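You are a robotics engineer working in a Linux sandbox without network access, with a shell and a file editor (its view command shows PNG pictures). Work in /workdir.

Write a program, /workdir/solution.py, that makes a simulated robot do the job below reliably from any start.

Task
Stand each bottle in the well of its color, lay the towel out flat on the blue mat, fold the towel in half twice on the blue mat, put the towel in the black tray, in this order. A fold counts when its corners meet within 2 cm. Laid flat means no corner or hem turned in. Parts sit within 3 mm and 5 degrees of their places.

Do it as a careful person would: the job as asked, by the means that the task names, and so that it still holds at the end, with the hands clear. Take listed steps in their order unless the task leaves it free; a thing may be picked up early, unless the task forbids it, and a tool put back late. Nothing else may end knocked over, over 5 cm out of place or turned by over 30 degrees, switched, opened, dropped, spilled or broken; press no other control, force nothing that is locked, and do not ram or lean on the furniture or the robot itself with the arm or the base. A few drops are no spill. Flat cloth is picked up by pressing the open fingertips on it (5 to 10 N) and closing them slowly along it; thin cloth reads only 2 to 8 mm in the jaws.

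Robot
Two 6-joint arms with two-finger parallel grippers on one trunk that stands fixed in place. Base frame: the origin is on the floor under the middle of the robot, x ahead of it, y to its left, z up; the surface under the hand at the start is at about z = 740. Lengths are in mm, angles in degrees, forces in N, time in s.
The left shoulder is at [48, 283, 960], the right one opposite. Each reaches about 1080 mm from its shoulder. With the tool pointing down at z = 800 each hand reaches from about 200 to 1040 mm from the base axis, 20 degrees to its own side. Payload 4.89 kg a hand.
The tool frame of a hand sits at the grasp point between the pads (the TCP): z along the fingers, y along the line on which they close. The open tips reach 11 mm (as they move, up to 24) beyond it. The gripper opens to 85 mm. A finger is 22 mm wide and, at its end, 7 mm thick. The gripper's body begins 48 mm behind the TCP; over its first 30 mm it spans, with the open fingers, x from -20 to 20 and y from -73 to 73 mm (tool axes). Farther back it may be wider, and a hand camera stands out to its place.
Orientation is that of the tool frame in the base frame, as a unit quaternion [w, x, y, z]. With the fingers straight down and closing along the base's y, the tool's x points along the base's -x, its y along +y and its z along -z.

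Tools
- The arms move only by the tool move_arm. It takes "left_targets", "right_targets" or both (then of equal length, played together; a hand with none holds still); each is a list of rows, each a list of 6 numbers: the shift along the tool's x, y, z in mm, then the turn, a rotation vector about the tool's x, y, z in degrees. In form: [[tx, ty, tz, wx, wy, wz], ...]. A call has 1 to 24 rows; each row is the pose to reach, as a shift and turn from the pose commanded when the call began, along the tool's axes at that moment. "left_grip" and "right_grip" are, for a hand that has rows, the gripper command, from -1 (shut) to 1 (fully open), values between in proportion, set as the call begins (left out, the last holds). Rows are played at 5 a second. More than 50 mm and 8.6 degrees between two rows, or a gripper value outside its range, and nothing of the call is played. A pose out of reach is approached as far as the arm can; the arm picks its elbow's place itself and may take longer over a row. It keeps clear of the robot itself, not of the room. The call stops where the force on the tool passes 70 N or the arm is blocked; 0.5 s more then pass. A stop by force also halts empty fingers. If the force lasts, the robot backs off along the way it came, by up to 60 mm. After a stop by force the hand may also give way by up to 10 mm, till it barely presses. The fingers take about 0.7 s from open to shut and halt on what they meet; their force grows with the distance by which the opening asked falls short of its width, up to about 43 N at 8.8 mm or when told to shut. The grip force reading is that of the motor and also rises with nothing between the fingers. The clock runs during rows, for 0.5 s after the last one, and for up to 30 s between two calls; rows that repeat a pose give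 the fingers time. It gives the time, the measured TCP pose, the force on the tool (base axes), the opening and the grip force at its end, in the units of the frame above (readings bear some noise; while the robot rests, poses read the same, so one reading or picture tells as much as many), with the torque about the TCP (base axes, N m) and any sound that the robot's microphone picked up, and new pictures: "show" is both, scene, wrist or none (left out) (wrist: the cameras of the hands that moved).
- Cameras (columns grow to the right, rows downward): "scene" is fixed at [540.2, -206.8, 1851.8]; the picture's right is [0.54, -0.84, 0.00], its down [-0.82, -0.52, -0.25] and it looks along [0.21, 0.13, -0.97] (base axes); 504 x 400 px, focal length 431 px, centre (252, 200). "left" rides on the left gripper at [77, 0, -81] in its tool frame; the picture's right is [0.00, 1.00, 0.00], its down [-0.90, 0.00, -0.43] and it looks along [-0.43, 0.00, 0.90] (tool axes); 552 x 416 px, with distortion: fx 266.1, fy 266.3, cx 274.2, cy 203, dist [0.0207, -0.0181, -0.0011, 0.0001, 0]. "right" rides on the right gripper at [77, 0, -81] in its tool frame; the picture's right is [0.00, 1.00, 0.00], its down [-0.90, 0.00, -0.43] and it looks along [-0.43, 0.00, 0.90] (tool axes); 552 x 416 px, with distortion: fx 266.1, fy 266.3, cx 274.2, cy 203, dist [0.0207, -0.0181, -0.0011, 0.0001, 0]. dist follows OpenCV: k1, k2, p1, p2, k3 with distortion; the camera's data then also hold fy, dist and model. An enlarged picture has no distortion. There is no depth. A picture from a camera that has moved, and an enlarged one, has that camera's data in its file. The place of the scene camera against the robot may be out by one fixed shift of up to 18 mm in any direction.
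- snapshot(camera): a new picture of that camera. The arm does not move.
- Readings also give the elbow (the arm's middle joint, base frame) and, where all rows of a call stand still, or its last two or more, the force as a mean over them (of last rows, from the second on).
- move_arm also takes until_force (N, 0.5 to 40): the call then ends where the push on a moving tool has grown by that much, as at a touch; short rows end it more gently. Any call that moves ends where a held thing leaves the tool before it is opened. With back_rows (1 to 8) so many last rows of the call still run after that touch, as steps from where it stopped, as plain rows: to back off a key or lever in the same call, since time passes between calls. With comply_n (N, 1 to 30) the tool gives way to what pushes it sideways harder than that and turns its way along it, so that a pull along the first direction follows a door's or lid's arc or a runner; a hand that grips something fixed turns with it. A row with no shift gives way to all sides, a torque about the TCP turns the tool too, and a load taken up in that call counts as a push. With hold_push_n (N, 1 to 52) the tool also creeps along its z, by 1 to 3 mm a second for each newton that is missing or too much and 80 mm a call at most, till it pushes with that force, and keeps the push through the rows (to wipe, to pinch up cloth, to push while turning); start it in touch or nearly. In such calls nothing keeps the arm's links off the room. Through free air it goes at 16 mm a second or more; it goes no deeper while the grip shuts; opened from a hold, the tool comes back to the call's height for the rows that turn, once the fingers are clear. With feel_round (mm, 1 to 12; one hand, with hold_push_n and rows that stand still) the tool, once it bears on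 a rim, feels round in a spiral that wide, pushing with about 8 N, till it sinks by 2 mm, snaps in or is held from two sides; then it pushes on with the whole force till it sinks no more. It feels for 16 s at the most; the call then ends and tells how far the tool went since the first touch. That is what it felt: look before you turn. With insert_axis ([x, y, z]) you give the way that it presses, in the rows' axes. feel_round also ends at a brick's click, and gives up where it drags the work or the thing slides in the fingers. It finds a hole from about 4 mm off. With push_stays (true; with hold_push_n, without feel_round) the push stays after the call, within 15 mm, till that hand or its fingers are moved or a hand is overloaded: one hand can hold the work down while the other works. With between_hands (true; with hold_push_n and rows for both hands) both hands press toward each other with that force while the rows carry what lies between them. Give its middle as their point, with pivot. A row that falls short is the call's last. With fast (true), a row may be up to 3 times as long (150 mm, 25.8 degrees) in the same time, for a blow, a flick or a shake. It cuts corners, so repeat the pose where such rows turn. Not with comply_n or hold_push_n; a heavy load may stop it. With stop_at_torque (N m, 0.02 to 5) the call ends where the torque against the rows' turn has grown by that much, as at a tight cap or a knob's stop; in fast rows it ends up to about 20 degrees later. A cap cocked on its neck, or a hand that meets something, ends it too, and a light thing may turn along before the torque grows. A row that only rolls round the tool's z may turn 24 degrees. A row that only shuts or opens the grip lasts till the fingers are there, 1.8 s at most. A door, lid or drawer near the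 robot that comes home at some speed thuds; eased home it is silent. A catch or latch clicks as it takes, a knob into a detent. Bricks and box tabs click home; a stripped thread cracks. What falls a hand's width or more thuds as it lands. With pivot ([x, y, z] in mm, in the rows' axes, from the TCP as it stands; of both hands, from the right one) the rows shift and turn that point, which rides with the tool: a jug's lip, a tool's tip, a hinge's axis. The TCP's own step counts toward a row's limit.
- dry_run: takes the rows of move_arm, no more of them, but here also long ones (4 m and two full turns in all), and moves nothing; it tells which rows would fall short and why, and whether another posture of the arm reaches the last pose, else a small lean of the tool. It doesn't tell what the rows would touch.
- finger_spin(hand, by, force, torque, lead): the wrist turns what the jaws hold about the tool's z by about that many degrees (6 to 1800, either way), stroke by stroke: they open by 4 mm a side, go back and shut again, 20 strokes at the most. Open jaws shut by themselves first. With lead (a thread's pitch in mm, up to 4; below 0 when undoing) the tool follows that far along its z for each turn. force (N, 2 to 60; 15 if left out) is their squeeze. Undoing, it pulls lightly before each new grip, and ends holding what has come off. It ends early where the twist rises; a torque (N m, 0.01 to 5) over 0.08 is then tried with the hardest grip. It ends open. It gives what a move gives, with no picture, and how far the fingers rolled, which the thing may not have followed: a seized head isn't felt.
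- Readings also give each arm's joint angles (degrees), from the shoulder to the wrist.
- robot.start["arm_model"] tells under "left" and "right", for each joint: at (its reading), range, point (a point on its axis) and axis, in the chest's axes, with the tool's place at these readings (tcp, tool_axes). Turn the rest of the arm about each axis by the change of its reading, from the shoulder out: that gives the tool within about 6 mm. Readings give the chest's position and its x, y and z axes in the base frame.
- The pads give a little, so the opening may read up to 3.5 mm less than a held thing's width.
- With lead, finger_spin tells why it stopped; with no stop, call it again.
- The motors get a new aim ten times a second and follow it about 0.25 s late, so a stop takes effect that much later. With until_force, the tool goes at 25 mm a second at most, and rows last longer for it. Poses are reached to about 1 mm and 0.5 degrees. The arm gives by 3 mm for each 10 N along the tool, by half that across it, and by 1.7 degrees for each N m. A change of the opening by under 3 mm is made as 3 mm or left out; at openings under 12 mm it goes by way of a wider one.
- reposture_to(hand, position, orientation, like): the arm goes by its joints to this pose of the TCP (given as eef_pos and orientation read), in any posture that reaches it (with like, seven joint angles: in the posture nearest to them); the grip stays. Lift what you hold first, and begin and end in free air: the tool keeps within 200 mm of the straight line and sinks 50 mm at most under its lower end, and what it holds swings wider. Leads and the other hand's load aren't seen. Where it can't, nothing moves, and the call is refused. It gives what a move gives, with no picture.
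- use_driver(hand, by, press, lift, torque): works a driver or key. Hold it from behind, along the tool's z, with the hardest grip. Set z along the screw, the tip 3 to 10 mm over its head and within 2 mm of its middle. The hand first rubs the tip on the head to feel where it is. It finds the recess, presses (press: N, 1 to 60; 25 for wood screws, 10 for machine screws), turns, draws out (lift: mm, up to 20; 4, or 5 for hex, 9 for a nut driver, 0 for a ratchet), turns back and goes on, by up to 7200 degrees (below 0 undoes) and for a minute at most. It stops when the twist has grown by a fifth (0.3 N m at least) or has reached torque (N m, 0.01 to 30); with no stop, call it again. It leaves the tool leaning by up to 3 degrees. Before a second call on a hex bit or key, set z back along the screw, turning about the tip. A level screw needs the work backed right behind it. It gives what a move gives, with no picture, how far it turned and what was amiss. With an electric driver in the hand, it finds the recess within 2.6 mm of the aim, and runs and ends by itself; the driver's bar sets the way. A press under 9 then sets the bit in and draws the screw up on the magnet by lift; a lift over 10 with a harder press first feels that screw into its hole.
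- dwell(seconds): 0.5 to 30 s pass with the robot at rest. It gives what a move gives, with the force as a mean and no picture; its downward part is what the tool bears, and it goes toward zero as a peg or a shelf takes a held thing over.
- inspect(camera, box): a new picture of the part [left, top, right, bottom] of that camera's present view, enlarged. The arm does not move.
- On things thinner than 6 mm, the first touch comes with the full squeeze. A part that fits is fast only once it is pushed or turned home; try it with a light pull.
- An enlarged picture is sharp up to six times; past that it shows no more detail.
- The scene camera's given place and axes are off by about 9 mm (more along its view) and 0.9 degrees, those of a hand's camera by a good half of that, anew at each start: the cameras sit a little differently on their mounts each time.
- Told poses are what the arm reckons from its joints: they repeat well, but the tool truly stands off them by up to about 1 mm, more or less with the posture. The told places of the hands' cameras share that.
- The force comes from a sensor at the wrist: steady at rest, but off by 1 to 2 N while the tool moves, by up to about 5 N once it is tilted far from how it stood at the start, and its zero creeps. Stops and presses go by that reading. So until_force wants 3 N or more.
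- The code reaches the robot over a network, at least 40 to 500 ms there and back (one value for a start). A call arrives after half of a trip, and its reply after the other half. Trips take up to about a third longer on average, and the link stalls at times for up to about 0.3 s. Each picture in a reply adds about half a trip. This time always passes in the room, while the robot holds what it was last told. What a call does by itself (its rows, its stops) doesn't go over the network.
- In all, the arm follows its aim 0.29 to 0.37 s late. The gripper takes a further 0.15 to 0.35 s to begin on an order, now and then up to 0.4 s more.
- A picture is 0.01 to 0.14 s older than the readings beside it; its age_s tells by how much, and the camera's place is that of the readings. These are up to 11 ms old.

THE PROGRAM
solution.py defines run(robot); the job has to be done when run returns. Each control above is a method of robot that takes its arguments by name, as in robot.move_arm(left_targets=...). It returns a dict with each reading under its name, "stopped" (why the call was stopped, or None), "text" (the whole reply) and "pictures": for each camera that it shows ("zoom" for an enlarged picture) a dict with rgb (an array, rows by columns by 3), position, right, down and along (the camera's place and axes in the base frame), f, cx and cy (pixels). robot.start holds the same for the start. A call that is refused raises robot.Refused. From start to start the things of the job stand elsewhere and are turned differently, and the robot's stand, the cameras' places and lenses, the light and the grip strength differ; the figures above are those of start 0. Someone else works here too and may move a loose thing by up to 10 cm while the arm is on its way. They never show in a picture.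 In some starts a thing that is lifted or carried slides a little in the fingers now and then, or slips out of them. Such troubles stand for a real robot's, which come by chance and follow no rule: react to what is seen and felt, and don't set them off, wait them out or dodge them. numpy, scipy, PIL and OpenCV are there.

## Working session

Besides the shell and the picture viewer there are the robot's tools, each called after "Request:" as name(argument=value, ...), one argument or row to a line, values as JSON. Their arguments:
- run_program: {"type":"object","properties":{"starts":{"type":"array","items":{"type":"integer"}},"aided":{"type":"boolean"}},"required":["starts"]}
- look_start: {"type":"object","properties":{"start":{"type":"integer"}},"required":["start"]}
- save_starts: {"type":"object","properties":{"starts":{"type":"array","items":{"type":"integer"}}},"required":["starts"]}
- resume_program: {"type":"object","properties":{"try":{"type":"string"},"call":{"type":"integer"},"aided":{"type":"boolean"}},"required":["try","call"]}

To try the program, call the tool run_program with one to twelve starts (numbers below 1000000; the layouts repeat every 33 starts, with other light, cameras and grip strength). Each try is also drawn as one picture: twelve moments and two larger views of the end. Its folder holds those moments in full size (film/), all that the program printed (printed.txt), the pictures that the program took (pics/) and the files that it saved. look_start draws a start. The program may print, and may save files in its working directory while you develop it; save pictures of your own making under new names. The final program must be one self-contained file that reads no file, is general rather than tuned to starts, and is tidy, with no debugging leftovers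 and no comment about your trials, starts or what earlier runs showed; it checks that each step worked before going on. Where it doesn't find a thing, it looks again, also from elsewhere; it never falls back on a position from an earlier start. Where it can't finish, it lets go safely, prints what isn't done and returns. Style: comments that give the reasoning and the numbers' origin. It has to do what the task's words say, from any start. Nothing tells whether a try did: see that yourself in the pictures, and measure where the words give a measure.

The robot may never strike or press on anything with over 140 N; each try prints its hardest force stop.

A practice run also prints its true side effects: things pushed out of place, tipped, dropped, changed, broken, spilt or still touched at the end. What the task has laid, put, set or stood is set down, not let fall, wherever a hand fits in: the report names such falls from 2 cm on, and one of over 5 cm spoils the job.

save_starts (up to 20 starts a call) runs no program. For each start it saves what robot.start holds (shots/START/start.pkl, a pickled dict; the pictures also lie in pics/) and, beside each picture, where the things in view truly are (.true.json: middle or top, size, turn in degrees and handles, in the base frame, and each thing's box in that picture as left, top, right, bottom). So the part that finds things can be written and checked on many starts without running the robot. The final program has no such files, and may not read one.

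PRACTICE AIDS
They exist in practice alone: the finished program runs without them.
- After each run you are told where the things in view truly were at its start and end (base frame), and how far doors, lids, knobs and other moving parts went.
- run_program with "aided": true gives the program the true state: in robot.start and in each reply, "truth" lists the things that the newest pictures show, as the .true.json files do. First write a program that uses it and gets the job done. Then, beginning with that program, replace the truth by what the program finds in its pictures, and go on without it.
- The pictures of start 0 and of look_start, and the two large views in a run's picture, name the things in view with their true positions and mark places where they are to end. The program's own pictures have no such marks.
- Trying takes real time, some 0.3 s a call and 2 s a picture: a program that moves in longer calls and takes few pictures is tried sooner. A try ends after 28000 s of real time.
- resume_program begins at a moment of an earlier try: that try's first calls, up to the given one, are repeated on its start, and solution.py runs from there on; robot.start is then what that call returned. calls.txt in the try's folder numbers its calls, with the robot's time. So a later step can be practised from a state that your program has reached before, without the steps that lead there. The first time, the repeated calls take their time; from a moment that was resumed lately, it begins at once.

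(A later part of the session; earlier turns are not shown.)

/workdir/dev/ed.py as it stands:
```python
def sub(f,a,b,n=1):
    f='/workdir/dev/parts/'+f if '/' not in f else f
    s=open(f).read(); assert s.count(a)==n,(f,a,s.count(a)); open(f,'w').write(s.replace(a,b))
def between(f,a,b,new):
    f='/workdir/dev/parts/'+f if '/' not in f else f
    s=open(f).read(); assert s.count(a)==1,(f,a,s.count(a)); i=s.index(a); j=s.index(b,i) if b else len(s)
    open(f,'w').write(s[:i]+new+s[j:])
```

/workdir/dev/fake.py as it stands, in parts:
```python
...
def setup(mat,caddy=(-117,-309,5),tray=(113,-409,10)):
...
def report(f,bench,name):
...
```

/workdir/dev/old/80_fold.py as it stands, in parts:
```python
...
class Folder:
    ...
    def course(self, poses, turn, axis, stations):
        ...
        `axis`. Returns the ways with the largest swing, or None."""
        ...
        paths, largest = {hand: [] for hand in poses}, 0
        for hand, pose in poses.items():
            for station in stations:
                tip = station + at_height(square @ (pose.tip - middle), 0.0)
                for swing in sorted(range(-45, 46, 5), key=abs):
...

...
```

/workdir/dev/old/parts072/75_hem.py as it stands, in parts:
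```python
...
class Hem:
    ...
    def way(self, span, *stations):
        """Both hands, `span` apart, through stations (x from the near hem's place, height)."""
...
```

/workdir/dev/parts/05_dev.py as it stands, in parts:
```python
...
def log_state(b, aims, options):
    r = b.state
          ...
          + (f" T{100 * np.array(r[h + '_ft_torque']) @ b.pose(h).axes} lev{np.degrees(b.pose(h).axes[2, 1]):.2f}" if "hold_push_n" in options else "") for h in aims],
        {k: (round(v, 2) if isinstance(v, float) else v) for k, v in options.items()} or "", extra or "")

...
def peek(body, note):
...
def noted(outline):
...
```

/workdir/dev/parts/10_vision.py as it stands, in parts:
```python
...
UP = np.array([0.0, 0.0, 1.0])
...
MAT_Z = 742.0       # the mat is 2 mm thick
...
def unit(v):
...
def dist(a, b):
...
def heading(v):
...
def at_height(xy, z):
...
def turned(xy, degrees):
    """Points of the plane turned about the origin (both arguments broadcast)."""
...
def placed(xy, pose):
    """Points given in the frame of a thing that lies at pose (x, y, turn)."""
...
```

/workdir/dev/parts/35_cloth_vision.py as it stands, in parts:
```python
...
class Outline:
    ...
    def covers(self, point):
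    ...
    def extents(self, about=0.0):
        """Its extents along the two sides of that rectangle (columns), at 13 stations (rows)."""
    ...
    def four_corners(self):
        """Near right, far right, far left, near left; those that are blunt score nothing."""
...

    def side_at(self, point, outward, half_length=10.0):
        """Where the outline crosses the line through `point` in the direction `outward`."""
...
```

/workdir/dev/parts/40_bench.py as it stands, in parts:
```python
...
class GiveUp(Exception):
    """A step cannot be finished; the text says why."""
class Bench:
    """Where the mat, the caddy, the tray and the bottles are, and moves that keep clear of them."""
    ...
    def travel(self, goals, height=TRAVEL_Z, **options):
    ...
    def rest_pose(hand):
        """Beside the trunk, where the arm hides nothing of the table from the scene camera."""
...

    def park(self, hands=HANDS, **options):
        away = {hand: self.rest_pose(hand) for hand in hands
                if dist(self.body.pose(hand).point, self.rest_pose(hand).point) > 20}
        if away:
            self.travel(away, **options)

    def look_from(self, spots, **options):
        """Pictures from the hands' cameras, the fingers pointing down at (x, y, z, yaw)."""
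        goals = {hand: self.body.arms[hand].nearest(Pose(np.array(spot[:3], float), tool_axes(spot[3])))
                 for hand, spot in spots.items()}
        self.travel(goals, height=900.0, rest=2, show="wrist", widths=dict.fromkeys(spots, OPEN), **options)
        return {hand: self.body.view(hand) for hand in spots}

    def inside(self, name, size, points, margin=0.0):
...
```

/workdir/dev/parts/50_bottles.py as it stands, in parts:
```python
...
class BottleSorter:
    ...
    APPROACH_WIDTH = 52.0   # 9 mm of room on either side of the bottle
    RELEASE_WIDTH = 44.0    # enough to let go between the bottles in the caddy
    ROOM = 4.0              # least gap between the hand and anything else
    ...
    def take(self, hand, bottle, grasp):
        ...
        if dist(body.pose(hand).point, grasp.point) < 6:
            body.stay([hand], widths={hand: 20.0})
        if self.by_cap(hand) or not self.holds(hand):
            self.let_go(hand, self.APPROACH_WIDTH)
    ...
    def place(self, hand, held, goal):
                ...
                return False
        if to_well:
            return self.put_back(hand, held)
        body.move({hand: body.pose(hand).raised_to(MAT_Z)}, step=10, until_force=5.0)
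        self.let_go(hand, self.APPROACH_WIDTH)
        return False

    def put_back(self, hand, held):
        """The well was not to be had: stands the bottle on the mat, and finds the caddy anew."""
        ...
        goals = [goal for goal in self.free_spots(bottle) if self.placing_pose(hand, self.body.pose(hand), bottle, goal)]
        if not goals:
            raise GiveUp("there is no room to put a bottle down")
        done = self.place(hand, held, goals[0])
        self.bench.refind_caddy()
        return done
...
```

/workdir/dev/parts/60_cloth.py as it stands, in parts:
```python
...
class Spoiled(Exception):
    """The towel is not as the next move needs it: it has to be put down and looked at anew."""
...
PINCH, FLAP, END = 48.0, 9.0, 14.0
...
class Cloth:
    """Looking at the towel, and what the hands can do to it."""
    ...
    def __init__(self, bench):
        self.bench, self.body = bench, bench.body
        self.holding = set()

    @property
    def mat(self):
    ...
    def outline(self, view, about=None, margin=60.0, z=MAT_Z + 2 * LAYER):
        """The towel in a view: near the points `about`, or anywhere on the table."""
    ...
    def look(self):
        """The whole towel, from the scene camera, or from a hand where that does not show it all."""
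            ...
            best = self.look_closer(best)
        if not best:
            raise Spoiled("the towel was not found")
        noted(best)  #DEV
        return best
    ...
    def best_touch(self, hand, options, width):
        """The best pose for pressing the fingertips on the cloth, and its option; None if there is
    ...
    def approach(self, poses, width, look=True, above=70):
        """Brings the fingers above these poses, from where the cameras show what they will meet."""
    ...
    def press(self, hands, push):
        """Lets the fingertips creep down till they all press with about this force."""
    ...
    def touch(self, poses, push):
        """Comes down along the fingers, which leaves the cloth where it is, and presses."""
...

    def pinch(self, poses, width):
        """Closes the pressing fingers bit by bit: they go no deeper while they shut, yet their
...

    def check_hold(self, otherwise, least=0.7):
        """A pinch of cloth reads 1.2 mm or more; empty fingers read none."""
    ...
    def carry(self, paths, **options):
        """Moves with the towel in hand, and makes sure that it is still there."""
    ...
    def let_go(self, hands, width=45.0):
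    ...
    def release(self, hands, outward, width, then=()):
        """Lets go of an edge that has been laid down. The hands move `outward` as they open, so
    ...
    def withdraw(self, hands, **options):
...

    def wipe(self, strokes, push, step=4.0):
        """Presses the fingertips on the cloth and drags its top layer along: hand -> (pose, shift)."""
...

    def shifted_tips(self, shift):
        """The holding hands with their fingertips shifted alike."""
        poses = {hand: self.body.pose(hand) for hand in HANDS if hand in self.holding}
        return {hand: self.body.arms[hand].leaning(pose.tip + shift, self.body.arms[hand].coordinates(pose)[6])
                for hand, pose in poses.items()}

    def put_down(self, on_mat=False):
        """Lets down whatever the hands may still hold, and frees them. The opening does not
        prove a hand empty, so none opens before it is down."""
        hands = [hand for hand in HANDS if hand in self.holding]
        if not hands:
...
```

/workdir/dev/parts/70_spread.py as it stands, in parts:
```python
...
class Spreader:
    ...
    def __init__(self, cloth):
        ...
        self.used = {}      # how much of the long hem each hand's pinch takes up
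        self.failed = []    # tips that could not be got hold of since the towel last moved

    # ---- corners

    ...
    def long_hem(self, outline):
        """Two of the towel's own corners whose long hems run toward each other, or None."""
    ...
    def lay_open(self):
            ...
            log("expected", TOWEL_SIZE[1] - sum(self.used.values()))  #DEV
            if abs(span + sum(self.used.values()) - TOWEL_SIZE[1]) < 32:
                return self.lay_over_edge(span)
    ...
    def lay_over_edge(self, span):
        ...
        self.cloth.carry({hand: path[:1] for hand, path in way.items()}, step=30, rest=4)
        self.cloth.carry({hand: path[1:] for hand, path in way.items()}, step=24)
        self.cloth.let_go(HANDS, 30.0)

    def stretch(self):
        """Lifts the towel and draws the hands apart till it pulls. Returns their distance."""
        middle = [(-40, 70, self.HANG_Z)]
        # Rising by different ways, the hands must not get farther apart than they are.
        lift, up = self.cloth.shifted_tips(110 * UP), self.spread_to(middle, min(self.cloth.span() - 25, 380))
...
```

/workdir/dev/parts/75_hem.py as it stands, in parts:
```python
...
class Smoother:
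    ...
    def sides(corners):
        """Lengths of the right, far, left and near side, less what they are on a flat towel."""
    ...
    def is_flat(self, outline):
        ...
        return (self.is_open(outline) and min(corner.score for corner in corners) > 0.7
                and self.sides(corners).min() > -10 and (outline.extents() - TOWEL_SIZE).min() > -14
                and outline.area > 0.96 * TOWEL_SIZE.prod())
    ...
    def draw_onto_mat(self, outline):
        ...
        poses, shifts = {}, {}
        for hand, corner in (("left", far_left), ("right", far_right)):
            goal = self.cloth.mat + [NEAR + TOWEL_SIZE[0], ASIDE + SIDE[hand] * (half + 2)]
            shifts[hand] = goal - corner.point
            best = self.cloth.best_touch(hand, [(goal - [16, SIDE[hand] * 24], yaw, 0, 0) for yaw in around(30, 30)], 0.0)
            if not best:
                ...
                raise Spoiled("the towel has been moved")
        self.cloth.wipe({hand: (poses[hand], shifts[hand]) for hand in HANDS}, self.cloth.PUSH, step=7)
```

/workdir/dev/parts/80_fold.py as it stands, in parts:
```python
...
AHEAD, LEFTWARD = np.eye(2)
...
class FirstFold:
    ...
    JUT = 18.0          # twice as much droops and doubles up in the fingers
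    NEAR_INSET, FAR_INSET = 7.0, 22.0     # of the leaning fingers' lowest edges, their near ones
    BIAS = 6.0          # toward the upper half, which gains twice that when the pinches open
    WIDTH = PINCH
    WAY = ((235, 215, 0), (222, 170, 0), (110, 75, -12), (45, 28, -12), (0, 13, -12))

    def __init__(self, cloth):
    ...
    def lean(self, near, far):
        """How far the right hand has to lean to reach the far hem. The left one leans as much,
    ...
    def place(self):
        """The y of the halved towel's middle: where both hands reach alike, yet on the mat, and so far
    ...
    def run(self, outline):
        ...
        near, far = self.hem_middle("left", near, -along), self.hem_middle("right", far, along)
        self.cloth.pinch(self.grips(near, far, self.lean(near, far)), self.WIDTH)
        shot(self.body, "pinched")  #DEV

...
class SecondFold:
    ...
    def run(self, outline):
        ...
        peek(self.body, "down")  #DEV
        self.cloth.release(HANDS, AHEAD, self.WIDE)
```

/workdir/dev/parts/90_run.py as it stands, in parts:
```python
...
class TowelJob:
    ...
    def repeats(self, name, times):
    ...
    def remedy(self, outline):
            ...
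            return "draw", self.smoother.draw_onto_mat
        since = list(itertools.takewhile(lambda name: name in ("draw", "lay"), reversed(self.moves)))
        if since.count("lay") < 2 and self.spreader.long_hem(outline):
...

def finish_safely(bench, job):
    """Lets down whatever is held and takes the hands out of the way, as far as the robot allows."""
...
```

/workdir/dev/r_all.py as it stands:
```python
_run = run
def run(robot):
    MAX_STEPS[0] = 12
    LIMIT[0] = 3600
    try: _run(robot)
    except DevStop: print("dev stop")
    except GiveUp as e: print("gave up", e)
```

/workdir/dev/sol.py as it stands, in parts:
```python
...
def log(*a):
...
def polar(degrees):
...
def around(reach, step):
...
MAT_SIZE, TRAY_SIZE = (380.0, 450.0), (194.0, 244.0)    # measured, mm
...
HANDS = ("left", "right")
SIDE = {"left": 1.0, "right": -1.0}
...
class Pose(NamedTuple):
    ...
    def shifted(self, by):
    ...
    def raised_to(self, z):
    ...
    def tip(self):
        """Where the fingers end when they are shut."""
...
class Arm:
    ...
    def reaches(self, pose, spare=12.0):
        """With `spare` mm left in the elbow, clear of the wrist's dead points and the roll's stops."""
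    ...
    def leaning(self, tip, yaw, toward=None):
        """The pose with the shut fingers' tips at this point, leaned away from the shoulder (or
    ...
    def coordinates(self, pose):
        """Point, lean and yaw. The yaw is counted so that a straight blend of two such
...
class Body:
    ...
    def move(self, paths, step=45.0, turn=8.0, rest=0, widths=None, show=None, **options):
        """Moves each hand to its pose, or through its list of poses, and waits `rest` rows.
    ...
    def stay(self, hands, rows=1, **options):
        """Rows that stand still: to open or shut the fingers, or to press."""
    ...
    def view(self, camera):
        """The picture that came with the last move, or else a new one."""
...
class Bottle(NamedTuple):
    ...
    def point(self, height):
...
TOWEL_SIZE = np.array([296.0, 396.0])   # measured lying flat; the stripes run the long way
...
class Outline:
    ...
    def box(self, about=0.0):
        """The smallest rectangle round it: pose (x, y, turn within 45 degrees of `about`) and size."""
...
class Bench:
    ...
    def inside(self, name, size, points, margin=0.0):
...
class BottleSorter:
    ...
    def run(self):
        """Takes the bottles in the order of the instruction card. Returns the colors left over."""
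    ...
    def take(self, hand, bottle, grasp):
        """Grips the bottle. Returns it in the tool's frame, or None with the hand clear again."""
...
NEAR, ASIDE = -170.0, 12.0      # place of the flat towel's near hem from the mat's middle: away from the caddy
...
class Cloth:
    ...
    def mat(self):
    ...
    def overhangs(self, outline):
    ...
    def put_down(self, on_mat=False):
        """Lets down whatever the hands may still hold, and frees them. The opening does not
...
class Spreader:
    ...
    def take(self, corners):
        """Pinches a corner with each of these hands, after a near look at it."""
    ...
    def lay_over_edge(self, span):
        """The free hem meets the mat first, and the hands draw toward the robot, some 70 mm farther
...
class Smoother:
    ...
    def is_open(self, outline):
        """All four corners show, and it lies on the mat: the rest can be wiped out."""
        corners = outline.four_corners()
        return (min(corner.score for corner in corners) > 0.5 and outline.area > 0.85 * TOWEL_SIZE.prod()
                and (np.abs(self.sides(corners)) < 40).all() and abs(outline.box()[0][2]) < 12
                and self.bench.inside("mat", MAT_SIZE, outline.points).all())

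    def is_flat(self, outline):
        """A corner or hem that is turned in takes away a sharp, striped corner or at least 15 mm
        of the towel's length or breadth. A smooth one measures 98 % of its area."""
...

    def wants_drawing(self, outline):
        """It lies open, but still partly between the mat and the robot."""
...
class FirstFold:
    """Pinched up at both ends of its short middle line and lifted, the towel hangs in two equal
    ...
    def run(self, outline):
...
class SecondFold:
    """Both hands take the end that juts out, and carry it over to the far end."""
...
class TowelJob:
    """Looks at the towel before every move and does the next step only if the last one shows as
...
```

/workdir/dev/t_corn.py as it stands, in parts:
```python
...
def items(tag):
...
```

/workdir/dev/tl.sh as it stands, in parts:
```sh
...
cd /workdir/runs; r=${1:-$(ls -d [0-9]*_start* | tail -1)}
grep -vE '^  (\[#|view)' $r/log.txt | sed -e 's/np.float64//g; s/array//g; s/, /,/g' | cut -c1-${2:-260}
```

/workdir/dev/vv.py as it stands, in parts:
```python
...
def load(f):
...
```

```bash
cd /workdir/dev; awk '/== bottle yellow 1/,/stands yellow/' ../runs/082_start8/log.txt | sed 's/np.float64//g; s/array//g; s/, /,/g; s/  */ /g' | cut -c1-190; awk '/== bottle orange 1/,/stands orange/' ../runs/082_start8/log.txt | sed 's/np.float64//g; s/array//g; s/, /,/g; s/  */ /g' | cut -c1-190; sed '/== bottles done/q' ../runs/082_start8/log.txt | grep -E "^(== bottle|plan|lowered)" | tail -22 | sed 's/np.int64//g' | cut -c1-90 | tr '\n' ';'
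```

```text
== bottle yellow 1
plan ('right',np.int64(20),np.int64(0),'well')
 [#17 60.3s/76] R[811.1 -14.7 894.1] e[ 0.1 -0. 0.1] F[0. 0. 0.3] w51.9 {'right_grip': 0.22} 
 view 15 right
seen Bottle(color=8,foot=([810.6,-14.5,742. ]),axis=([0.,0.,1.])) 0.8666666666666666 ([810.0,-14.0,798.0],105.0,0)
 [#18 62.8s/77] R[811. -14.6 813.6] e[ 0.4 -0.1 -0.4] F[ 0.2 -0.3 0.6] w51.9 
 [#19 64.4s/79] R[811. -14.6 813.6] e[0. 0. 0.] F[-0.3 -0.3 0.7] w33.2 {'right_grip': -0.53} 
 [#20 66.3s/81] R[804.1 -40.3 970.1] e[ 59.4 261.2 86.5] F[ 0.1 -0.1 0.5] w20.0 ['stopped in row 5 (right hand): the held thing left the tool; the commanded pose is now the measured one']
 view 16 right
 [#21 70.3s/85] R[815. -33.9 871.6] e[0.3 0.5 0. ] F[-0.7 -0.1 0.9] w20.0 
 [#22 72.2s/86] R[814.6 -34.5 855.4] e[-0.1 -0.1 -0.2] F[-0.1 0. 0. ] w20.0 
 [#23 74.6s/88] R[814.5 -34.3 830.9] e[-0.2 0.1 0.3] F[-0.2 -0.3 0.7] w20.0 {'until_force': 5.0} 
lowered to [813.6 -34.6 737.3] ([785.0,43.0,759.0],23.0,90)
 [#24 76.2s/89] R[814.5 -34.3 831. ] e[0. 0. 0.1] F[-0.3 -0.4 0.9] w44.0 {'right_grip': 0.04} 
 [#25 78.4s/91] R[814.7 -34.3 910.9] e[-0.2 -0.2 -0.1] F[-0.4 -0.4 -0.1] w44.0 
 view 17 right
stands yellow 0.0
== bottle orange 1
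plan ('right',np.int64(40),np.int64(0),'well')
 [#51 164.0s/186] R[742.2 -10.7 894.1] e[ 1.4 -0.1 0.1] F[0.1 0.1 0.9] w51.9 {'right_grip': 0.22} 
 view 31 right
seen Bottle(color=7,foot=([740.9,-11.8,742. ]),axis=([0.,0.,1.])) 0.7626666666666666 ([740.0,-11.0,798.0],-87.0,0)
 [#52 166.4s/188] R[741.2 -11.9 814.3] e[ 0.3 -0.1 0.3] F[0.1 0.2 1.1] w51.9 
 [#53 168.1s/190] R[741.2 -11.9 814.5] e[0. 0. 0.2] F[0.4 0.1 1.3] w33.2 {'right_grip': -0.53} 
 [#54 169.7s/193] R[740.7 -12.2 961.1] e[ 33.6 248.6 76.6] F[-0.2 -0.1 -0.1] w20.0 ['stopped in row 4 (right hand): the held thing left the tool; the commanded pose is now the measured one']
 view 32 right
 [#55 174.1s/198] R[745.5 0.5 877.5] e[ 0.9 -0.2 5. ] F[ 0. -1.6 11.4] w20.9 
 [#56 176.6s/201] R[743.2 1.2 852. ] e[-1.4 0.5 -4.5] F[-0.5 0.6 0.5] w20.5 
 [#57 177.8s/202] R[744.4 1.2 856.5] e[-0.2 0.5 0. ] F[-0.2 0.2 0.1] w20.5 
 [#58 180.2s/205] R[745.3 0.6 831.1] e[ 0.7 -0.1 -0.4] F[-0.5 -0.3 0.4] w20.5 {'until_force': 5.0} 
lowered to [745.1 0.4 736.6] ([745.0,-33.0,800.0],-92.0,19)
 [#59 181.9s/207] R[745.3 0.6 831.2] e[0. 0. 0.1] F[-0.5 -0.3 0.5] w44.4 {'right_grip': 0.04} 
 [#60 184.1s/209] R[744.7 0.5 911.1] e[-0.6 -0.1 -0.1] F[ 0. -0.1 0. ] w44.4 
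 view 33 right
stands orange 0.0
plan ('right', (80), (0), 'well');== bottle red 1;plan ('right', (80), (0), 'well');lowered to [ 654.7 -272.2  748.1] ([654.0, -272.0, 804.0], 153.0, 1);== bottle purple 1;plan ('right', (10), (0), 'well');lowered to [ 637.7 -325.3  747.8] ([638.0, -324.0, 804.0], 95.0, 0);== bottle blue 1;plan ('right', (20), (15), 'well');lowered to [ 675.  -365.4  747.9] ([675.0, -365.0, 804.0], 42.0, 0);== bottle green 1;plan ('right', (30), (0), 'well');lowered to [ 728.5 -353.2  748. ] ([728.0, -353.0, 804.0], 115.0, 0);== bottle orange 5;plan ('right', (20), (0), 'well');== bottle orange 6;plan ('right', (0), (45), 'stand');lowered to [744.2 -34.8 742.2] ([744.0, -34.0, 798.0], -97.0, 0);== bottle orange 7;plan ('right', (20), (0), 'well');lowered to [ 707.7 -261.6  747.8] ([707.0, -261.0, 804.0], -102.0, 0);== bottles done [] #148;
```

```bash
cd /workdir/dev; for x in "15 155" "8 363" "16 306" "16 314" "15 163"; do set -- $x; awk "/== step draw #$2/{f=1;print;next} f&&/== step/{exit} f" ../runs/082_start$1/log.txt | grep -E "hold_push|wipe|== step" | sed 's/np.float64//g; s/array//g; s/, /,/g; s/  */ /g; s/T\[[^]]*\] lev[-0-9.]*//g' | cut -c1-290; done; cat ../runs/0[4-8]*/log.txt | grep -A1 "^span" | grep -v "^--" | awk '/^span/{s=$2} /^expected/{printf "%d ", s-$2}'
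```

```text
== step draw #155
wipe {'left': ([141.9, 6.7]),'right': ([154.6, 2.5])}
 [#158 454.4s/655] L[779.1 66.6 768.9] e[ 1.2 0.5 -3.2] F[-3.2 2.9 9.1] w0.0  R[ 771.4 -280.1 768.3] e[ 0.2 -0.4 -2.8] F[-3.1 -0.7 9.1] w0.0  {'hold_push_n': 8.0} 
 [#159 456.3s/661] L[796.9 67.3 768.9] e[-124.1 -6. 0. ] F[1.1 0.7 2. ] w0.0  R[ 791.6 -279.6 768.5] e[-134.4 -2. 0.2] F[2.8 0.4 4.6] w0.0  {'hold_push_n': 8.0,'until_force': 25.0} ["stopped in row 5 (right hand): the force on the tool changed by as much as was asked; the commanded pose no
== step draw #363
wipe {'left': ([161.6, 3.4]),'right': ([210.1, -3.6])}
 [#366 1016.3s/2380] L[764. 215.6 767.5] e[ 0.1 0.2 -2.9] F[-3.1 0.6 9.2] w0.0  R[ 709.6 -120.9 769.2] e[ 0.7 0.5 -2.4] F[-2.2 -0.6 4.5] w0.0  {'hold_push_n': 8.0} 
 [#367 1017.9s/2385] L[763.9 215.6 767.6] e[-0.1 0. 0.1] F[-1.8 0.4 7.6] w0.0  R[ 709.6 -120.9 769.2] e[0. 0. 0.] F[-3.4 -0.7 7.5] w0.0  {'hold_push_n': 8.0} 
 [#368 1021.5s/2399] L[813.2 216.6 767.8] e[-112.3 -2.4 0.2] F[0.7 0.3 4.9] w0.0  R[ 772.6 -122.5 768. ] e[-147.1 2. -1.2] F[ 0.1 -0.4 -0.5] w0.0  {'hold_push_n': 8.0,'until_force': 25.0} ["stopped in row 11 (right hand): the force on the tool changed by as much as was asked; the commanded
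== step draw #306
wipe {'left': ([145.8, 27.5]),'right': ([224.4, 14.8])}
 [#309 926.0s/2128] L[820.5 27. 769.5] e[ 2.6 0. -2.8] F[-4.3 3.3 8.6] w0.0  R[ 745.4 -276.9 768.8] e[ 0.8 0.2 -2.9] F[-5.1 -2.2 9. ] w0.0  {'hold_push_n': 8.0} 
 [#310 928.0s/2133] L[831.7 27.9 769.7] e[-134.6 -26.6 0.2] F[1.5 1.9 0.9] w0.0  R[ 764.2 -275.5 769.1] e[-205.6 -13.4 0.3] F[-0.4 0.1 2.3] w0.0  {'hold_push_n': 8.0,'until_force': 25.0} ["stopped in row 4 (right hand): the force on the tool changed by as much as was asked; the commanded p
== step draw #314
wipe {'left': ([131.2, 25.2]),'right': ([210.4, 12.4])}
 [#317 946.2s/2154] L[834.9 28.3 769.4] e[ 2.6 0.5 -3. ] F[-4. 2.4 7.7] w0.0  R[ 759.8 -274. 769.2] e[ 1.1 0.5 -2.6] F[-2.1 1.4 5.2] w0.0  {'hold_push_n': 8.0} 
 [#318 948.1s/2158] L[835.1 28.2 769.3] e[ 0.2 -0.1 -0.1] F[-4.8 2.8 8.6] w0.0  R[ 759.8 -273.9 769.2] e[0. 0.1 0. ] F[-2.4 0.5 5.6] w0.0  {'hold_push_n': 8.0} 
 [#319 950.5s/2164] L[852.9 31.1 769.7] e[-113.4 -22.3 0.4] F[1.7 2.2 1.1] w0.0  R[ 789.1 -272.4 769. ] e[-181.1 -10.9 -0.2] F[0.8 0.4 3.7] w0.0  {'hold_push_n': 8.0,'until_force': 25.0} ["stopped in row 6 (right hand): the force on the tool changed by as much as was asked; the commanded p
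== step draw #163
wipe {'left': ([123. , 7.6]),'right': ([138.4, 3.3])}
 [#166 472.7s/687] L[797.6 64.7 768.6] e[ 0.1 -0.3 -3.3] F[-3.7 2.9 8.6] w0.0  R[ 787.6 -280. 768.2] e[ 0.1 0.2 -1.8] F[-1.3 -0.6 7.1] w0.0  {'hold_push_n': 8.0} 
 [#167 479.6s/731] L[919.9 71.6 768.7] e[-0.7 -0.7 0.1] F[-5.4 -0.8 8.1] w0.0  R[ 924.6 -277. 768.4] e[-1.4 -0.3 0.2] F[-5.1 -0.5 6.4] w0.0  {'hold_push_n': 8.0,'until_force': 25.0} 
0 2 121 6 77 -1 111 6 82 -1 1 75 -6 124 -1 85 2 0 110 1 6 78 -8 87 0 -1 102 -3 0 84 116 1 80 0 120 2 101 109 1 86 5 111 10 79 -1 76 -1 110 0 101 0 0 3 74 0 107 0 2 124 78 0 100 -4 -7 77 1 -2 -1 0 3 100 -2 63 0 88 -6 130 120 151 7 0 2 110 11 76 -4 95 -6 65 -9 90 3 -1 124 7 82 -3 86 -3 -1 117 1 111 0 76 1 14 102 7 1 79 -4 69 -5 75 0 85 -4 2 2 80 0 87 0 -64 123 17 110 2 74 -1 88 -6 -1 -1 116 -1 133 0 0 0 133 -10 -4 0 85 0 111 -6 2 103 6 68 -33 4 78 0 96 92 5 2 82 0 9 -4 114 -4 58 26 82 -4 79 1 86 5 125 14 83 4 141 5 1 120 -5 68 -2 95 2 71 -14 2 74 -10 
```

```bash
cd /workdir/dev; rm -rf old/parts088; cp -r parts old/parts088; python3 - <<'E'
from ed import *
# bottles
sub('50_bottles.py',"""            body.stay([hand], widths={hand: 20.0})
""","""            body.stay([hand], widths={hand: self.GRIP_WIDTH})
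""")
sub('50_bottles.py',"""    RELEASE_WIDTH = 44.0 ""","""    GRIP_WIDTH = 13.0       # asked of the fingers: less than any part of the bottle, so a loss shows
    RELEASE_WIDTH = 44.0 """)
sub('50_bottles.py',"""        if to_well:
            return self.put_back(hand, held)
        body.move({hand: body.pose(hand).raised_to(MAT_Z)}, step=10, until_force=5.0)
        self.let_go(hand, self.APPROACH_WIDTH)
        return False
""","""        return self.put_back(hand, held) if to_well else self.set_down_here(hand)

    def set_down_here(self, hand):
        self.body.move({hand: self.body.pose(hand).raised_to(MAT_Z)}, step=10, until_force=5.0)
        self.let_go(hand, self.APPROACH_WIDTH)
        return False
""")
sub('50_bottles.py',"""        if not goals:
            raise GiveUp("there is no room to put a bottle down")
        done = self.place(hand, held, goals[0])
""","""        done = self.place(hand, held, goals[0]) if goals else self.set_down_here(hand)
""")
# parking
between('40_bench.py',"    def park(self","    def look_from","""    def park(self, hands=HANDS, **options):
        \"\"\"Hands that are very near each other are held up by the robot: those first step apart.\"\"\"
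        for _ in range(3):
            away = {hand: self.rest_pose(hand) for hand in hands
                    if dist(self.body.pose(hand).point, self.rest_pose(hand).point) > 20}
            if not away or not self.travel(away, **options):
                return
            middle = np.mean([self.body.pose(hand).point for hand in HANDS], axis=0)
            for hand in away:
                pose = self.body.pose(hand)
                self.body.move({hand: pose.shifted(at_height(30 * unit((pose.point - middle)[:2]) + [0, 40 * SIDE[hand]], 15.0))})

""")
between('60_cloth.py',"    def shifted_tips(self","    def put_down","""    def shifted_tips(self, shift):
        \"\"\"The holding hands with their fingertips shifted alike, leaned anew where reach wants it.\"\"\"
        poses = {hand: self.body.pose(hand).shifted(shift) for hand in HANDS if hand in self.holding}
        for hand, pose in poses.items():
            arm = self.body.arms[hand]
            if not arm.reaches(pose, spare=25):
                poses[hand] = arm.leaning(pose.tip, arm.coordinates(self.body.pose(hand))[6])
        return poses

""")
between('60_cloth.py',"    def wipe(self","    def shifted_tips","""    def wipe(self, strokes):
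        \"\"\"Presses the fingertips on the cloth and drags it along: hand -> (pose, shift).
        Fingers that catch are stopped, and go on after they have eased off.\"\"\"
        self.touch({hand: pose for hand, (pose, _) in strokes.items()}, self.PUSH)
        goals = {hand: self.body.pose(hand).shifted(at_height(shift, 0.0)) for hand, (_, shift) in strokes.items()}
        for _ in range(5):
            if not self.body.move({hand: goal.raised_to(self.body.pose(hand).point[2]) for hand, goal in goals.items()},
                                  step=7, rest=1, hold_push_n=self.PUSH, until_force=25.0):
                break
            self.press(list(strokes), self.PUSH)
        self.body.move({hand: self.body.pose(hand).shifted(15 * UP) for hand in strokes}, step=10)

""")
sub('75_hem.py',"for hand in HANDS}, self.cloth.PUSH, step=7)","for hand in HANDS})")
# staggered pinch
between('60_cloth.py',"    def pinch(self","    def check_hold","""    def pinch(self, poses, width, lag=0):
        \"\"\"Closes the pressing fingers bit by bit: they go no deeper while they shut, yet their
        tips move out by up to 6 mm, and the push has to follow. The left hand may `lag` some bits behind.\"\"\"
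        self.touch(poses, self.PUSH)
        self.holding |= set(poses)
        bits = int(np.ceil(width / 14))
        for bit in range(1, bits + lag + 1):
            left = {hand: bits - bit + lag * (hand == "left") for hand in poses}
            self.body.stay(list(poses), hold_push_n=self.PUSH,
                           widths={hand: width * np.clip(n / bits, 0, 1) for hand, n in left.items()})
        self.check_hold("the fingers closed on nothing")

""")
sub('80_fold.py',"self.lean(near, far)), self.WIDTH)\n        shot","self.lean(near, far)), self.WIDTH, self.LAG)\n        shot")
sub('80_fold.py',"""    NEAR_INSET, FAR_INSET = 7.0, 22.0 ""","""    NEAR_INSET, FAR_INSET = 10.0, 22.0 """)
sub('80_fold.py',"""    BIAS = 6.0 ""","""    BIAS = 2.0 """)
sub('80_fold.py',"""    WIDTH = PINCH
    WAY = ((235, 215, 0), (222, 170, 0), (110, 75, -12), (45, 28, -12), (0, 13, -12))
""","""    WIDTH, LAG = 41.0, 2
    WAY = ((270, 215, 0), (245, 170, 0), (135, 75, -12), (60, 28, -12), (0, 13, -12))
""")
# lay check
sub('70_spread.py',"TOWEL_SIZE[1]) < 32:","TOWEL_SIZE[1]) < 21:")
sub('70_spread.py',"""        self.cloth.carry({hand: path[1:] for hand, path in way.items()}, step=24)
        self.cloth.let_go(HANDS, 30.0)
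""","""        self.cloth.carry({hand: path[1:] for hand, path in way.items()}, step=24)
        # Lying open, four fifths of it are on the table. A twisted one would slide off.
        self.twisted = self.cloth.look().area < 0.55 * TOWEL_SIZE.prod()
        if self.twisted:
            raise Spoiled("the towel does not lie open")
        self.cloth.let_go(HANDS, 30.0)
""")
sub('70_spread.py',"""since the towel last moved
""","""since the towel last moved
        self.twisted = False
""")
sub('70_spread.py',"        self.failed = []\n        outline, tip","        self.failed, self.twisted = [], False\n        outline, tip")
sub('75_hem.py',"self.sides(corners).min() > -10","self.sides(corners).min() > -12")
open('parts/75_hem.py','a').write('''
    def turned_corners(self, outline):
        """Where an otherwise flat towel lacks a corner: its proper place, and the way inward."""
        if outline.area < 0.96 * TOWEL_SIZE.prod() or (outline.extents() - TOWEL_SIZE).min() < -14:
            return []
        pose, size = outline.box()
        corners, lacking = outline.four_corners(), []
        shortest = np.minimum(self.sides(corners), np.roll(self.sides(corners), 1))
        for corner, short, signs in zip(corners, shortest, np.array([[-1, -1], [1, -1], [1, 1], [-1, 1]])):
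            proper = placed(signs * size / 2, pose)
            if corner.score <= 0.7 or short <= -12 and dist(corner.point, proper) > 12:
                lacking.append((proper, -turned(unit(signs), pose[2])))
        return lacking

    def turn_back(self, outline):
        """The shut fingertips skim outward over a turned-up corner, which tips it back, and then
        press out its crease; that runs about 17 mm from the tip."""
        for proper, inward in self.turned_corners(outline):
            hand = "left" if inward[1] < 0 else "right"
            crease, run_up = proper + 16 * inward, at_height(40 * inward, 0.0)
            best = self.cloth.best_touch(hand, [(crease, heading(inward) + turn, 0, 0) for turn in (90, -90)], 0.0)
            if not best:
                raise Spoiled("a turned corner is out of reach")
            start = best[0].shifted(run_up)
            self.bench.park([other for other in HANDS if other != hand])
            self.cloth.approach({hand: start}, 0.0)
            self.check_under(hand, start)
            self.cloth.touch({hand: start}, 4.0)
            skimming = self.body.pose(hand).shifted(3 * UP)
            self.body.move({hand: [skimming, skimming.shifted(-run_up)]}, step=6, rest=1)
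            peek(self.body, "skimmed")  #DEV
            self.cloth.press([hand], 12.0)
            self.cloth.withdraw([hand])

    def check_under(self, hand, pose):
        if not self.cloth.outline(self.body.view(hand), pose.tip[:2], 100).covers(pose.tip[:2]):
            raise Spoiled("the towel has been moved")
''')
sub('75_hem.py',"""        for hand, corner in (("left", far_left), ("right", far_right)):
            if not self.cloth.outline(self.body.view(hand), poses[hand].tip[:2], 100).covers(poses[hand].tip[:2]):
                raise Spoiled("the towel has been moved")
        self.cloth.wipe""","""        for hand, pose in poses.items():
            self.check_under(hand, pose)
        self.cloth.wipe""")
between('90_run.py',"        since = list(","def finish_safely","""        if self.smoother.turned_corners(outline) and not self.repeats("turn back", 2):
            return "turn back", self.smoother.turn_back
        since = list(itertools.takewhile(lambda name: name in ("draw", "turn back", "lay"), reversed(self.moves)))
        if since.count("lay") < 2 and not self.spreader.twisted and self.spreader.long_hem(outline):
            return "lay", self.spreader.lay_again
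        return "open", self.spreader.open_heap


""")
between('60_cloth.py',"        if not best:\n            raise Spoiled(\"the towel was not found\")","        noted(best)","""        self.misses = 0 if best else self.misses + 1
        if not best:
            raise (Spoiled if self.misses < 3 else GiveUp)("the towel was not found")
""")
sub('60_cloth.py',"        self.holding = set()\n","        self.holding = set()\n        self.misses = 0     # looks in a row that found no towel\n")
# data for the top corner
sub('80_fold.py',"""        self.cloth.release(HANDS, AHEAD, self.WIDE)""","""        self.cloth.release(HANDS, AHEAD, self.WIDE)
        self.bench.park(["left"])  #DEV
        self.bench.look_from({"right": (far["right"] + 10, ys["right"] + 20, 860, 0)})  #DEV
        peek(self.body, "corner view")  #DEV""")
sub('05_dev.py',""", extra or "")""",""", [e[:90] for e in extra] or r["stopped"] or "")""")
E
cat >> fl.py <<'E'
            print('      turned',[(p.round().tolist()) for p,_ in sm.turned_corners(o)]) if sm.turned_corners(o) else None
E
python3 fl.py 082 | cut -c1-60 | grep -B1 turned; python3 fl.py 082 | grep -e ---- | cut -c1-16 | tr '\n' ' '
python3 - <<'E'
from vv import *
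for r,n in (('6',65),('15',76),('4',64)):
    bp=pickle.load(open(f'../runs/082_start{r}/bench.pkl','rb')); bench=Bench(None); bench.poses=bp['poses']; bench.near_edge=bp['near_edge']
    o=Cloth(bench).outline(load(f'../runs/082_start{r}/v{n:03d}.pkl'),[[866,-80],[608,-98]],100)
    print(r,[np.linalg.norm(o.points-p,axis=1).min().round(1) for p in ([866,-80],[608,-98])])
E
```

```text
082s0 54 ---- 1.0 z [0, 0, 0, 14] true [2, -15, -32, -8] see
      turned [[939.0, 208.0]]
082s0 62 ---- 1.0 z [0, 0, 0, 7] true [1, -21, -21, -9] seen
      turned [[939.0, 206.0]]
082s0 70 ---- 1.0 z [0, 0, 0, 7] true [1, -22, -21, -11] see
      turned [[939.0, 207.0]]
082s0 83 ---- 0.99 z [0, 23, 7, 0] true [-15, -22, -2, -1] s
      turned [[959.0, -201.0]]
082s0 91 ---- 1.0 z [0, 23, 3, 2] true [-14, -16, 0, -2] see
      turned [[959.0, -200.0]]
082s0 99 ---- 1.0 z [0, 23, 3, 2] true [-14, -15, 0, -5] see
      turned [[958.0, -200.0]]
--
082s11 54 ---- 1.0 z [7, 0, 1, 0] true [0, 0, 0, -9] seen [4
      turned [[631.0, -199.0]]
--
082s15 115 ---- 0.99 z [17, 0, 0, 0] true [-14, -2, 0, -19] 
      turned [[634.0, -300.0]]
082s0 54 ---- 1. 082s0 62 ---- 1. 082s0 70 ---- 1. 082s0 83 ---- 0. 082s0 91 ---- 1. 082s0 99 ---- 1. 082s11 54 ---- 1 082s15 115 ----  082s15 123 ----  082s7 76 ---- 0. 082s8 149 ---- 0 6 [np.float64(9.7), np.float64(0.5)]
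15 [np.float64(9.2), np.float64(0.5)]
4 [np.float64(3.7), np.float64(3.5)]
```

```bash
cd /workdir/dev; python3 - <<'E'
from ed import *
between('75_hem.py',"    def wants_drawing","    def turned_corners","""    def on_mat(self, outline):
        return self.bench.inside("mat", MAT_SIZE, outline.points).all()

    def wants_drawing(self, outline):
        \"\"\"It lies open, but not yet all on the mat.\"\"\"
        return outline.box()[1][1] > 0.75 * TOWEL_SIZE[1] and (
            self.cloth.overhangs(outline) or outline.area > 0.93 * TOWEL_SIZE.prod() and not self.on_mat(outline))

    def draw_onto_mat(self, outline):
        \"\"\"Presses the shut fingertips on the two far corners and slides them to their places. The
        fingers hold the cloth better than the mat does, and the rest of the towel trails behind.\"\"\"
        far = {}
        for hand, corner, proper in zip(("right", "left"), outline.four_corners()[1:3], outline.box_corners()[1:3]):
            blunt = corner.score < 0.7 and dist(corner.point, proper) < 35
            far[hand] = (proper, np.array([32, 42])) if blunt else (corner.point, np.array([16, 24]))
        half = dist(far["left"][0], far["right"][0]) / 2
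        strokes = {}
        for hand, (point, inset) in far.items():
            goal = self.cloth.mat + [NEAR + TOWEL_SIZE[0], ASIDE + SIDE[hand] * (half + 2)]
            best = self.cloth.best_touch(hand, [(goal - inset * [1, SIDE[hand]], yaw, 0, 0) for yaw in around(30, 30)], 0.0)
            if not best:
                raise Spoiled("the far hem is out of reach")
            strokes[hand] = best[0].shifted(at_height(point - goal, 0.0)), goal - point
        log("wipe", [s for _, s in strokes.values()])  #DEV
        self.cloth.approach({hand: pose for hand, (pose, _) in strokes.items()}, 0.0)
        for hand, (pose, _) in strokes.items():
            self.check_under(hand, pose)
        self.cloth.wipe(strokes)

""")
sub('75_hem.py','''and self.bench.inside("mat", MAT_SIZE, outline.points).all())''','and self.on_mat(outline))')
between('75_hem.py',"        pose, size = outline.box()\n        corners, lacking","    def turn_back","""        corners = outline.four_corners()
        shortest = np.minimum(self.sides(corners), np.roll(self.sides(corners), 1))
        inward = polar(outline.box()[0][2] + np.array([45, 135, -135, -45]))
        return [(proper, way) for corner, proper, short, way in zip(corners, outline.box_corners(), shortest, inward)
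                if corner.score <= 0.7 or short <= -12 and dist(corner.point, proper) > 12]

""")
sub('35_cloth_vision.py',"""    def side_at(""","""    def box_corners(self):
        \"\"\"Those of the rectangle round it, in the same order.\"\"\"
        pose, size = self.box()
        return placed(np.array([[-1, -1], [1, -1], [1, 1], [-1, 1]]) * size / 2, pose)

    def side_at(""")
E
sed -i 's/MAX_STEPS\[0\] = 12/MAX_STEPS[0] = 14/; s/LIMIT\[0\] = 3600/LIMIT[0] = 2900/' r_all.py
python3 fl.py 082 | cut -c1-40 | grep -A1 -E "082s0 (54|83)"; python3 -m pyflakes sol.py 2>/dev/null | head -0; ./mk.sh r_all.py; python3 -m pyflakes ../solution.py | head; cat t_fake.py | head -30
```

```text
082s0 54 ---- 1.0 z [0, 0, 0, 14] true [
      turned [[939.0, 208.0]]
--
082s0 83 ---- 0.99 z [0, 23, 7, 0] true 
      turned [[959.0, -201.0]]
from fake import *
import fake, vv, sys
vv.log=lambda *a:None; vv.keep_view=lambda v,p,b:setattr(v,'number',0)
H=TOWEL_SIZE/2
for mat in ((815,-15),(815,85),(815,-115),(865,-115)):
    print(mat); m=np.array(mat,float)
    f,body,bench=setup(mat); job=TowelJob(bench); c,sp,he,fo=job.cloth,job.spreader,job.hem,job.folder
    def attempt(name,fn):
        try: fn()
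        except Spoiled as e: print('   SPOILED',name,e); c.put_down()
        report(f,bench,name)
    for xs in ((-40,8,3),(30,8,-3)):
        f.shape=[(np.r_[m+xs[:2],xs[2]],-H,H)]; f.spans=[310]
        o=c.look(); attempt('turn',lambda:sp.turn_over(sp.long_hem(o)))
    f.shape=[(np.r_[m+(-14,12),2],-H,H)]
    o=c.look(); print('   flat',he.is_flat(o),he.sides(o.four_corners())); attempt('smooth',lambda:he.smooth(o))
    attempt('lay',lambda:he.lay_flat(he.near_corners(o)))
    attempt('fold1',lambda:he.fold(o))
    f.shape=[(np.r_[m+(-14,12),1],-H,H*[0,1])]
    vv.ledge=lambda *a:10.0
    o=c.look(); print('   half',fo.is_half(o),o.box()); attempt('fold2',lambda:fo.fold(o))
    f.shape=[(np.r_[m+(-14,-50),1],H*[-1,0],H*[0,1])]
    o=c.look(); print('   quarter',fo.is_quarter(o),o.box()); attempt('tray',lambda:fo.put_in_tray(o))
    f.shape=[(np.r_[placed([-74,99],bench.poses['tray']),10],H*[0,-1],H*[1,0])]
    print('   in tray',fo.is_in_tray())
    o=c.look(); attempt('fetch',lambda:sp.open_heap(o))
    # heap -> cone -> triangle
    f.shape=[(np.r_[m+(40,330),40],-H,H*[0.1,-0.1])]
    o=c.look()
    def look2(look=c.look):
python3.13: No module named pyflakes
```

```bash
cd /workdir/dev; cat fake.py; cat > names.py <<'E'
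import ast,builtins,sys,re
src=open(sys.argv[1] if len(sys.argv)>1 else '../solution.py').read(); t=ast.parse(src)
defined=set(dir(builtins)); attrs=set()
for n in ast.walk(t):
    if isinstance(n,(ast.FunctionDef,ast.ClassDef)): defined.add(n.name); attrs.add(n.name)
    elif isinstance(n,ast.Name) and isinstance(n.ctx,ast.Store): defined.add(n.id); attrs.add(n.id)
    elif isinstance(n,ast.arg): defined.add(n.arg)
    elif isinstance(n,ast.alias): defined.add(n.asname or n.name)
    elif isinstance(n,ast.ExceptHandler) and n.name: defined.add(n.name)
    elif isinstance(n,ast.Attribute) and isinstance(n.ctx,ast.Store): attrs.add(n.attr)
print('undefined',{n.id for n in ast.walk(t) if isinstance(n,ast.Name) and n.id not in defined})
own=('self','cloth','bench','body','outline','view','arm','corner','smoother','spreader','packer')
print('attrs',{n.attr for n in ast.walk(t) if isinstance(n,ast.Attribute) and n.attr not in attrs and (getattr(n.value,'id',None) in own or getattr(n.value,'attr',None) in own)})
names=[n.name for n in ast.walk(t) if isinstance(n,(ast.FunctionDef,ast.ClassDef))]+[n.id for n in ast.walk(t) if isinstance(n,ast.Name) and isinstance(n.ctx,ast.Store) and n.id.isupper()]
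print('unused',[n for n in set(names) if len(re.findall(r'\b'+n+r'\b',src))<2])
E
python3 names.py
```

```text
# kinematic stand-in for catching python errors and checking reach; draws the towel as flat polygons
from vv import *
import vv
D=pickle.load(open('/workdir/runs/008_start0/bench.pkl','rb'))
S0=pickle.load(open('/workdir/shots/0/start.pkl','rb'))
class Fake:
    class Refused(Exception): pass
    def __init__(s,mat):
        s.start={k:v for k,v in S0.items() if k!='pictures'}; s.st=dict(s.start); s.st['text']=''; s.mat=np.array(mat,float); s.shape=None; s.spans=[434,324]; s.n=0; s.bad=[]
        s.arms={h:Arm(h,S0) for h in HANDS}; s.on_open=None; s.track=[]
    def pose(s,h):
        w,x,y,z=s.st[h+'_orientation']; return Pose(np.array(s.st[h+'_eef_pos'],float),Rotation.from_quat([x,y,z,w]).as_matrix())
    def render(s,cam,box=None):
        if cam=='scene':
            p=dict(S0['pictures']['scene']); H,W=400,504
            if box is not None:
                k=W/(box[2]-box[0]); p.update(f=p['f']*k,cx=(p['cx']-box[0])*k,cy=(p['cy']-box[1])*k)
        else:
            P_=s.pose(cam); H,W=416,552
            p=dict(position=P_.point+P_.axes@CAMERA_IN_TOOL,right=P_.axes@[0,1,0],down=P_.axes@unit([-.9,0,-.43]),along=P_.axes@unit([-.43,0,.9]),f=266.,cx=276.,cy=208.)
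        u,v=np.meshgrid(np.arange(W)+.5,np.arange(H)+.5)
        r=((u-p['cx'])/p['f'])[...,None]*np.array(p['right'])+((v-p['cy'])/p['f'])[...,None]*np.array(p['down'])+np.array(p['along'])
        o=np.array(p['position']); xy=(o+r*((744-o[2])/np.minimum(r[...,2],-1e-3))[...,None])[...,:2]
        im=np.zeros((H,W,3),np.uint8); im[:]=(96,132,96)
        im[(np.abs(xy-s.mat)<np.array(MAT_SIZE)/2).all(-1)]=(60,90,150)
        for pose,lo,hi in s.shape:
            q=local(xy,pose); m=((q>lo)&(q<hi)).all(-1)
            im[m]=(175,165,140); im[m&(np.abs(wrap(q[...,0],45))<3)]=(50,70,130)
        p['rgb']=im; return p
    def snapshot(s,camera): return dict(pictures={camera:s.render(camera)})
    def inspect(s,camera,box): return dict(pictures={'zoom':s.render(camera,box)})
    def move_arm(s,**k):
        s.n+=1; st=dict(s.st); st['stopped']=None; st['pictures']={}
        hands=[h for h in HANDS if h+'_targets' in k]; o={h:s.pose(h) for h in hands}; last={h:np.zeros(6) for h in hands}
        assert len({len(k[h+'_targets']) for h in hands})==1
        for i in range(len(k[hands[0]+'_targets'])):
            now={}
            for h in hands:
                r=np.array(k[h+'_targets'][i]); 
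                ang=np.linalg.norm(rotvec(rotation(last[h][3:]).T@rotation(r[3:])))
                if dist(r[:3],last[h][:3])>50 or ang>8.6: s.bad.append(('row',s.n,h,dist(r[:3],last[h][:3]),ang))
                last[h]=r; p=now[h]=Pose(o[h].point+o[h].axes@r[:3],o[h].axes@rotation(r[3:]))
                if not s.arms[h].reaches(p,0): s.bad.append(('reach',s.n,h,p.point.round(),np.round(s.arms[h].posture(p))))
                s.track.append((s.n,h,p,st[h+'_width']))
            if 'until_force' in k and len(hands)==2 and dist(now['left'].tip,now['right'].tip)>s.spans[0]:
                st['stopped']='force'; s.spans=s.spans[1:]+s.spans[:1]; break
        for h in hands:
            p=now[h]; st[h+'_eef_pos']=p.point.tolist(); x,y,z,w=Rotation.from_matrix(p.axes).as_quat(); st[h+'_orientation']=[w,x,y,z]
            st[h+'_force']=(-k.get('hold_push_n',0)*p.axes[:,2]).tolist()
            if h+'_grip' in k: st[h+'_width']=max(2.0,(k[h+'_grip']+1)/2*85)
        s.st=st
        if k.get('show'): st['pictures']={c:s.render(c) for c in (hands if k['show']=='wrist' else ['scene'])}
        return st
def setup(mat,caddy=(-117,-309,5),tray=(113,-409,10)):
    f=Fake(mat); body=Body(f); bench=Bench(body); m=np.array([*mat,0.])
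    bench.poses=dict(mat=m,caddy=m+caddy,tray=m+tray); bench.near_edge=mat[0]-208
    bench.bottles={c:bench.at_home(c) for c in COLOR_NAMES}
    return f,body,bench
def report(f,bench,name):
    cl=min((bench.clearance(p.point+hand_points(w)@p.axes.T),n,h) for n,h,p,w in f.track) if f.track else None
    print('  ',name,'calls',f.n,'clear',cl and (round(cl[0]),cl[1],cl[2]),'BAD' if f.bad else '',f.bad[:2],len(f.bad)); f.bad=[]; f.track=[]
undefined set()
attrs {'mean'}
unused ['__bool__', 'resume', 'claim', 'true_corners', '__getattr__', 'P']
```

```bash
cd /workdir/dev; cat > t_fake.py <<'E'
from fake import *
import fake, vv, sys
vv.log=lambda *a:None; vv.keep_view=lambda v,p,b:setattr(v,'number',0); vv.snap=lambda *a:None
H=TOWEL_SIZE/2
for mat in ((815,-15),(815,85),(815,-115),(865,-115)):
    print(mat); m=np.array(mat,float)
    f,body,bench=setup(mat); bench.near_edge=mat[0]-232; job=TowelJob(bench); c,sp,he=job.cloth,job.spreader,job.smoother
    def attempt(name,fn):
        try: fn()
        except Spoiled as e: print('   SPOILED',name,e); c.put_down()
        report(f,bench,name)
    f.shape=[(np.r_[m+(-22,12),0],-H,H)]
    o=c.look(); 
    tc=he.turned_corners; he.turned_corners=lambda o:list(zip(o.box_corners(),polar(np.array([45,135,-135,-45]))))
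    attempt('turn back',lambda:he.turn_back(o)); he.turned_corners=tc
    o=c.look(); attempt('f1',lambda:FirstFold(c).run(o))
    o=c.look(); cs=o.four_corners(); f.spans=[376]
    def lay(): sp.take({'right':cs[0]._replace(score=1.,hem=np.array([0,1.])),'left':cs[3]._replace(score=1.,hem=np.array([0,-1.]))}); sp.lay_over_edge(368)
    attempt('lay',lay)
    f.shape=[(np.r_[m+(-150,12),0],-H,H)]; f.spans=[1000]
    o=c.look(); attempt('draw',lambda:he.draw_onto_mat(o))
    f.shape=[(np.r_[m[0]-232-18+148,0,0],-H*[1,.5],H*[1,.5])]
    o=c.look(); attempt('f2',lambda:SecondFold(c).run(o))
E
time python3 t_fake.py 2>&1 | cut -c1-200
```

```text
(815, -15)
   turn back calls 26 clear (33, 5, 'right')  [] 0
   f1 calls 41 clear (80, 28, 'right')  [] 0
   lay calls 53 clear (39, 44, 'right')  [] 0
   draw calls 59 clear (31, 58, 'right')  [] 0
   f2 calls 70 clear (52, 66, 'right')  [] 0
(815, 85)
   turn back calls 26 clear (33, 5, 'right')  [] 0
   f1 calls 41 clear (72, 28, 'right')  [] 0
   lay calls 53 clear (39, 44, 'right')  [] 0
   draw calls 59 clear (30, 58, 'right')  [] 0
   f2 calls 70 clear (28, 66, 'right')  [] 0
(815, -115)
   turn back calls 26 clear (33, 5, 'right')  [] 0
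   f1 calls 41 clear (89, 28, 'right')  [] 0
   lay calls 53 clear (39, 44, 'right')  [] 0
   draw calls 59 clear (31, 58, 'right')  [] 0
   f2 calls 70 clear (100, 60, 'right')  [] 0
(865, -115)
   turn back calls 26 clear (33, 5, 'right')  [] 0
   f1 calls 41 clear (93, 28, 'right')  [] 0
   lay calls 53 clear (39, 44, 'right')  [] 0
   draw calls 59 clear (30, 58, 'right')  [] 0
   f2 calls 70 clear (96, 60, 'right') BAD [('reach', 67, 'left', array([913.,  88., 783.]), array([ -8., 818., 107.,  81.])), ('reach', 67, 'left', array([915.,  88., 783.]), array([ -8., 819., 107.,
real	0m21.939s
user	0m20.949s
sys	0m1.199s
```

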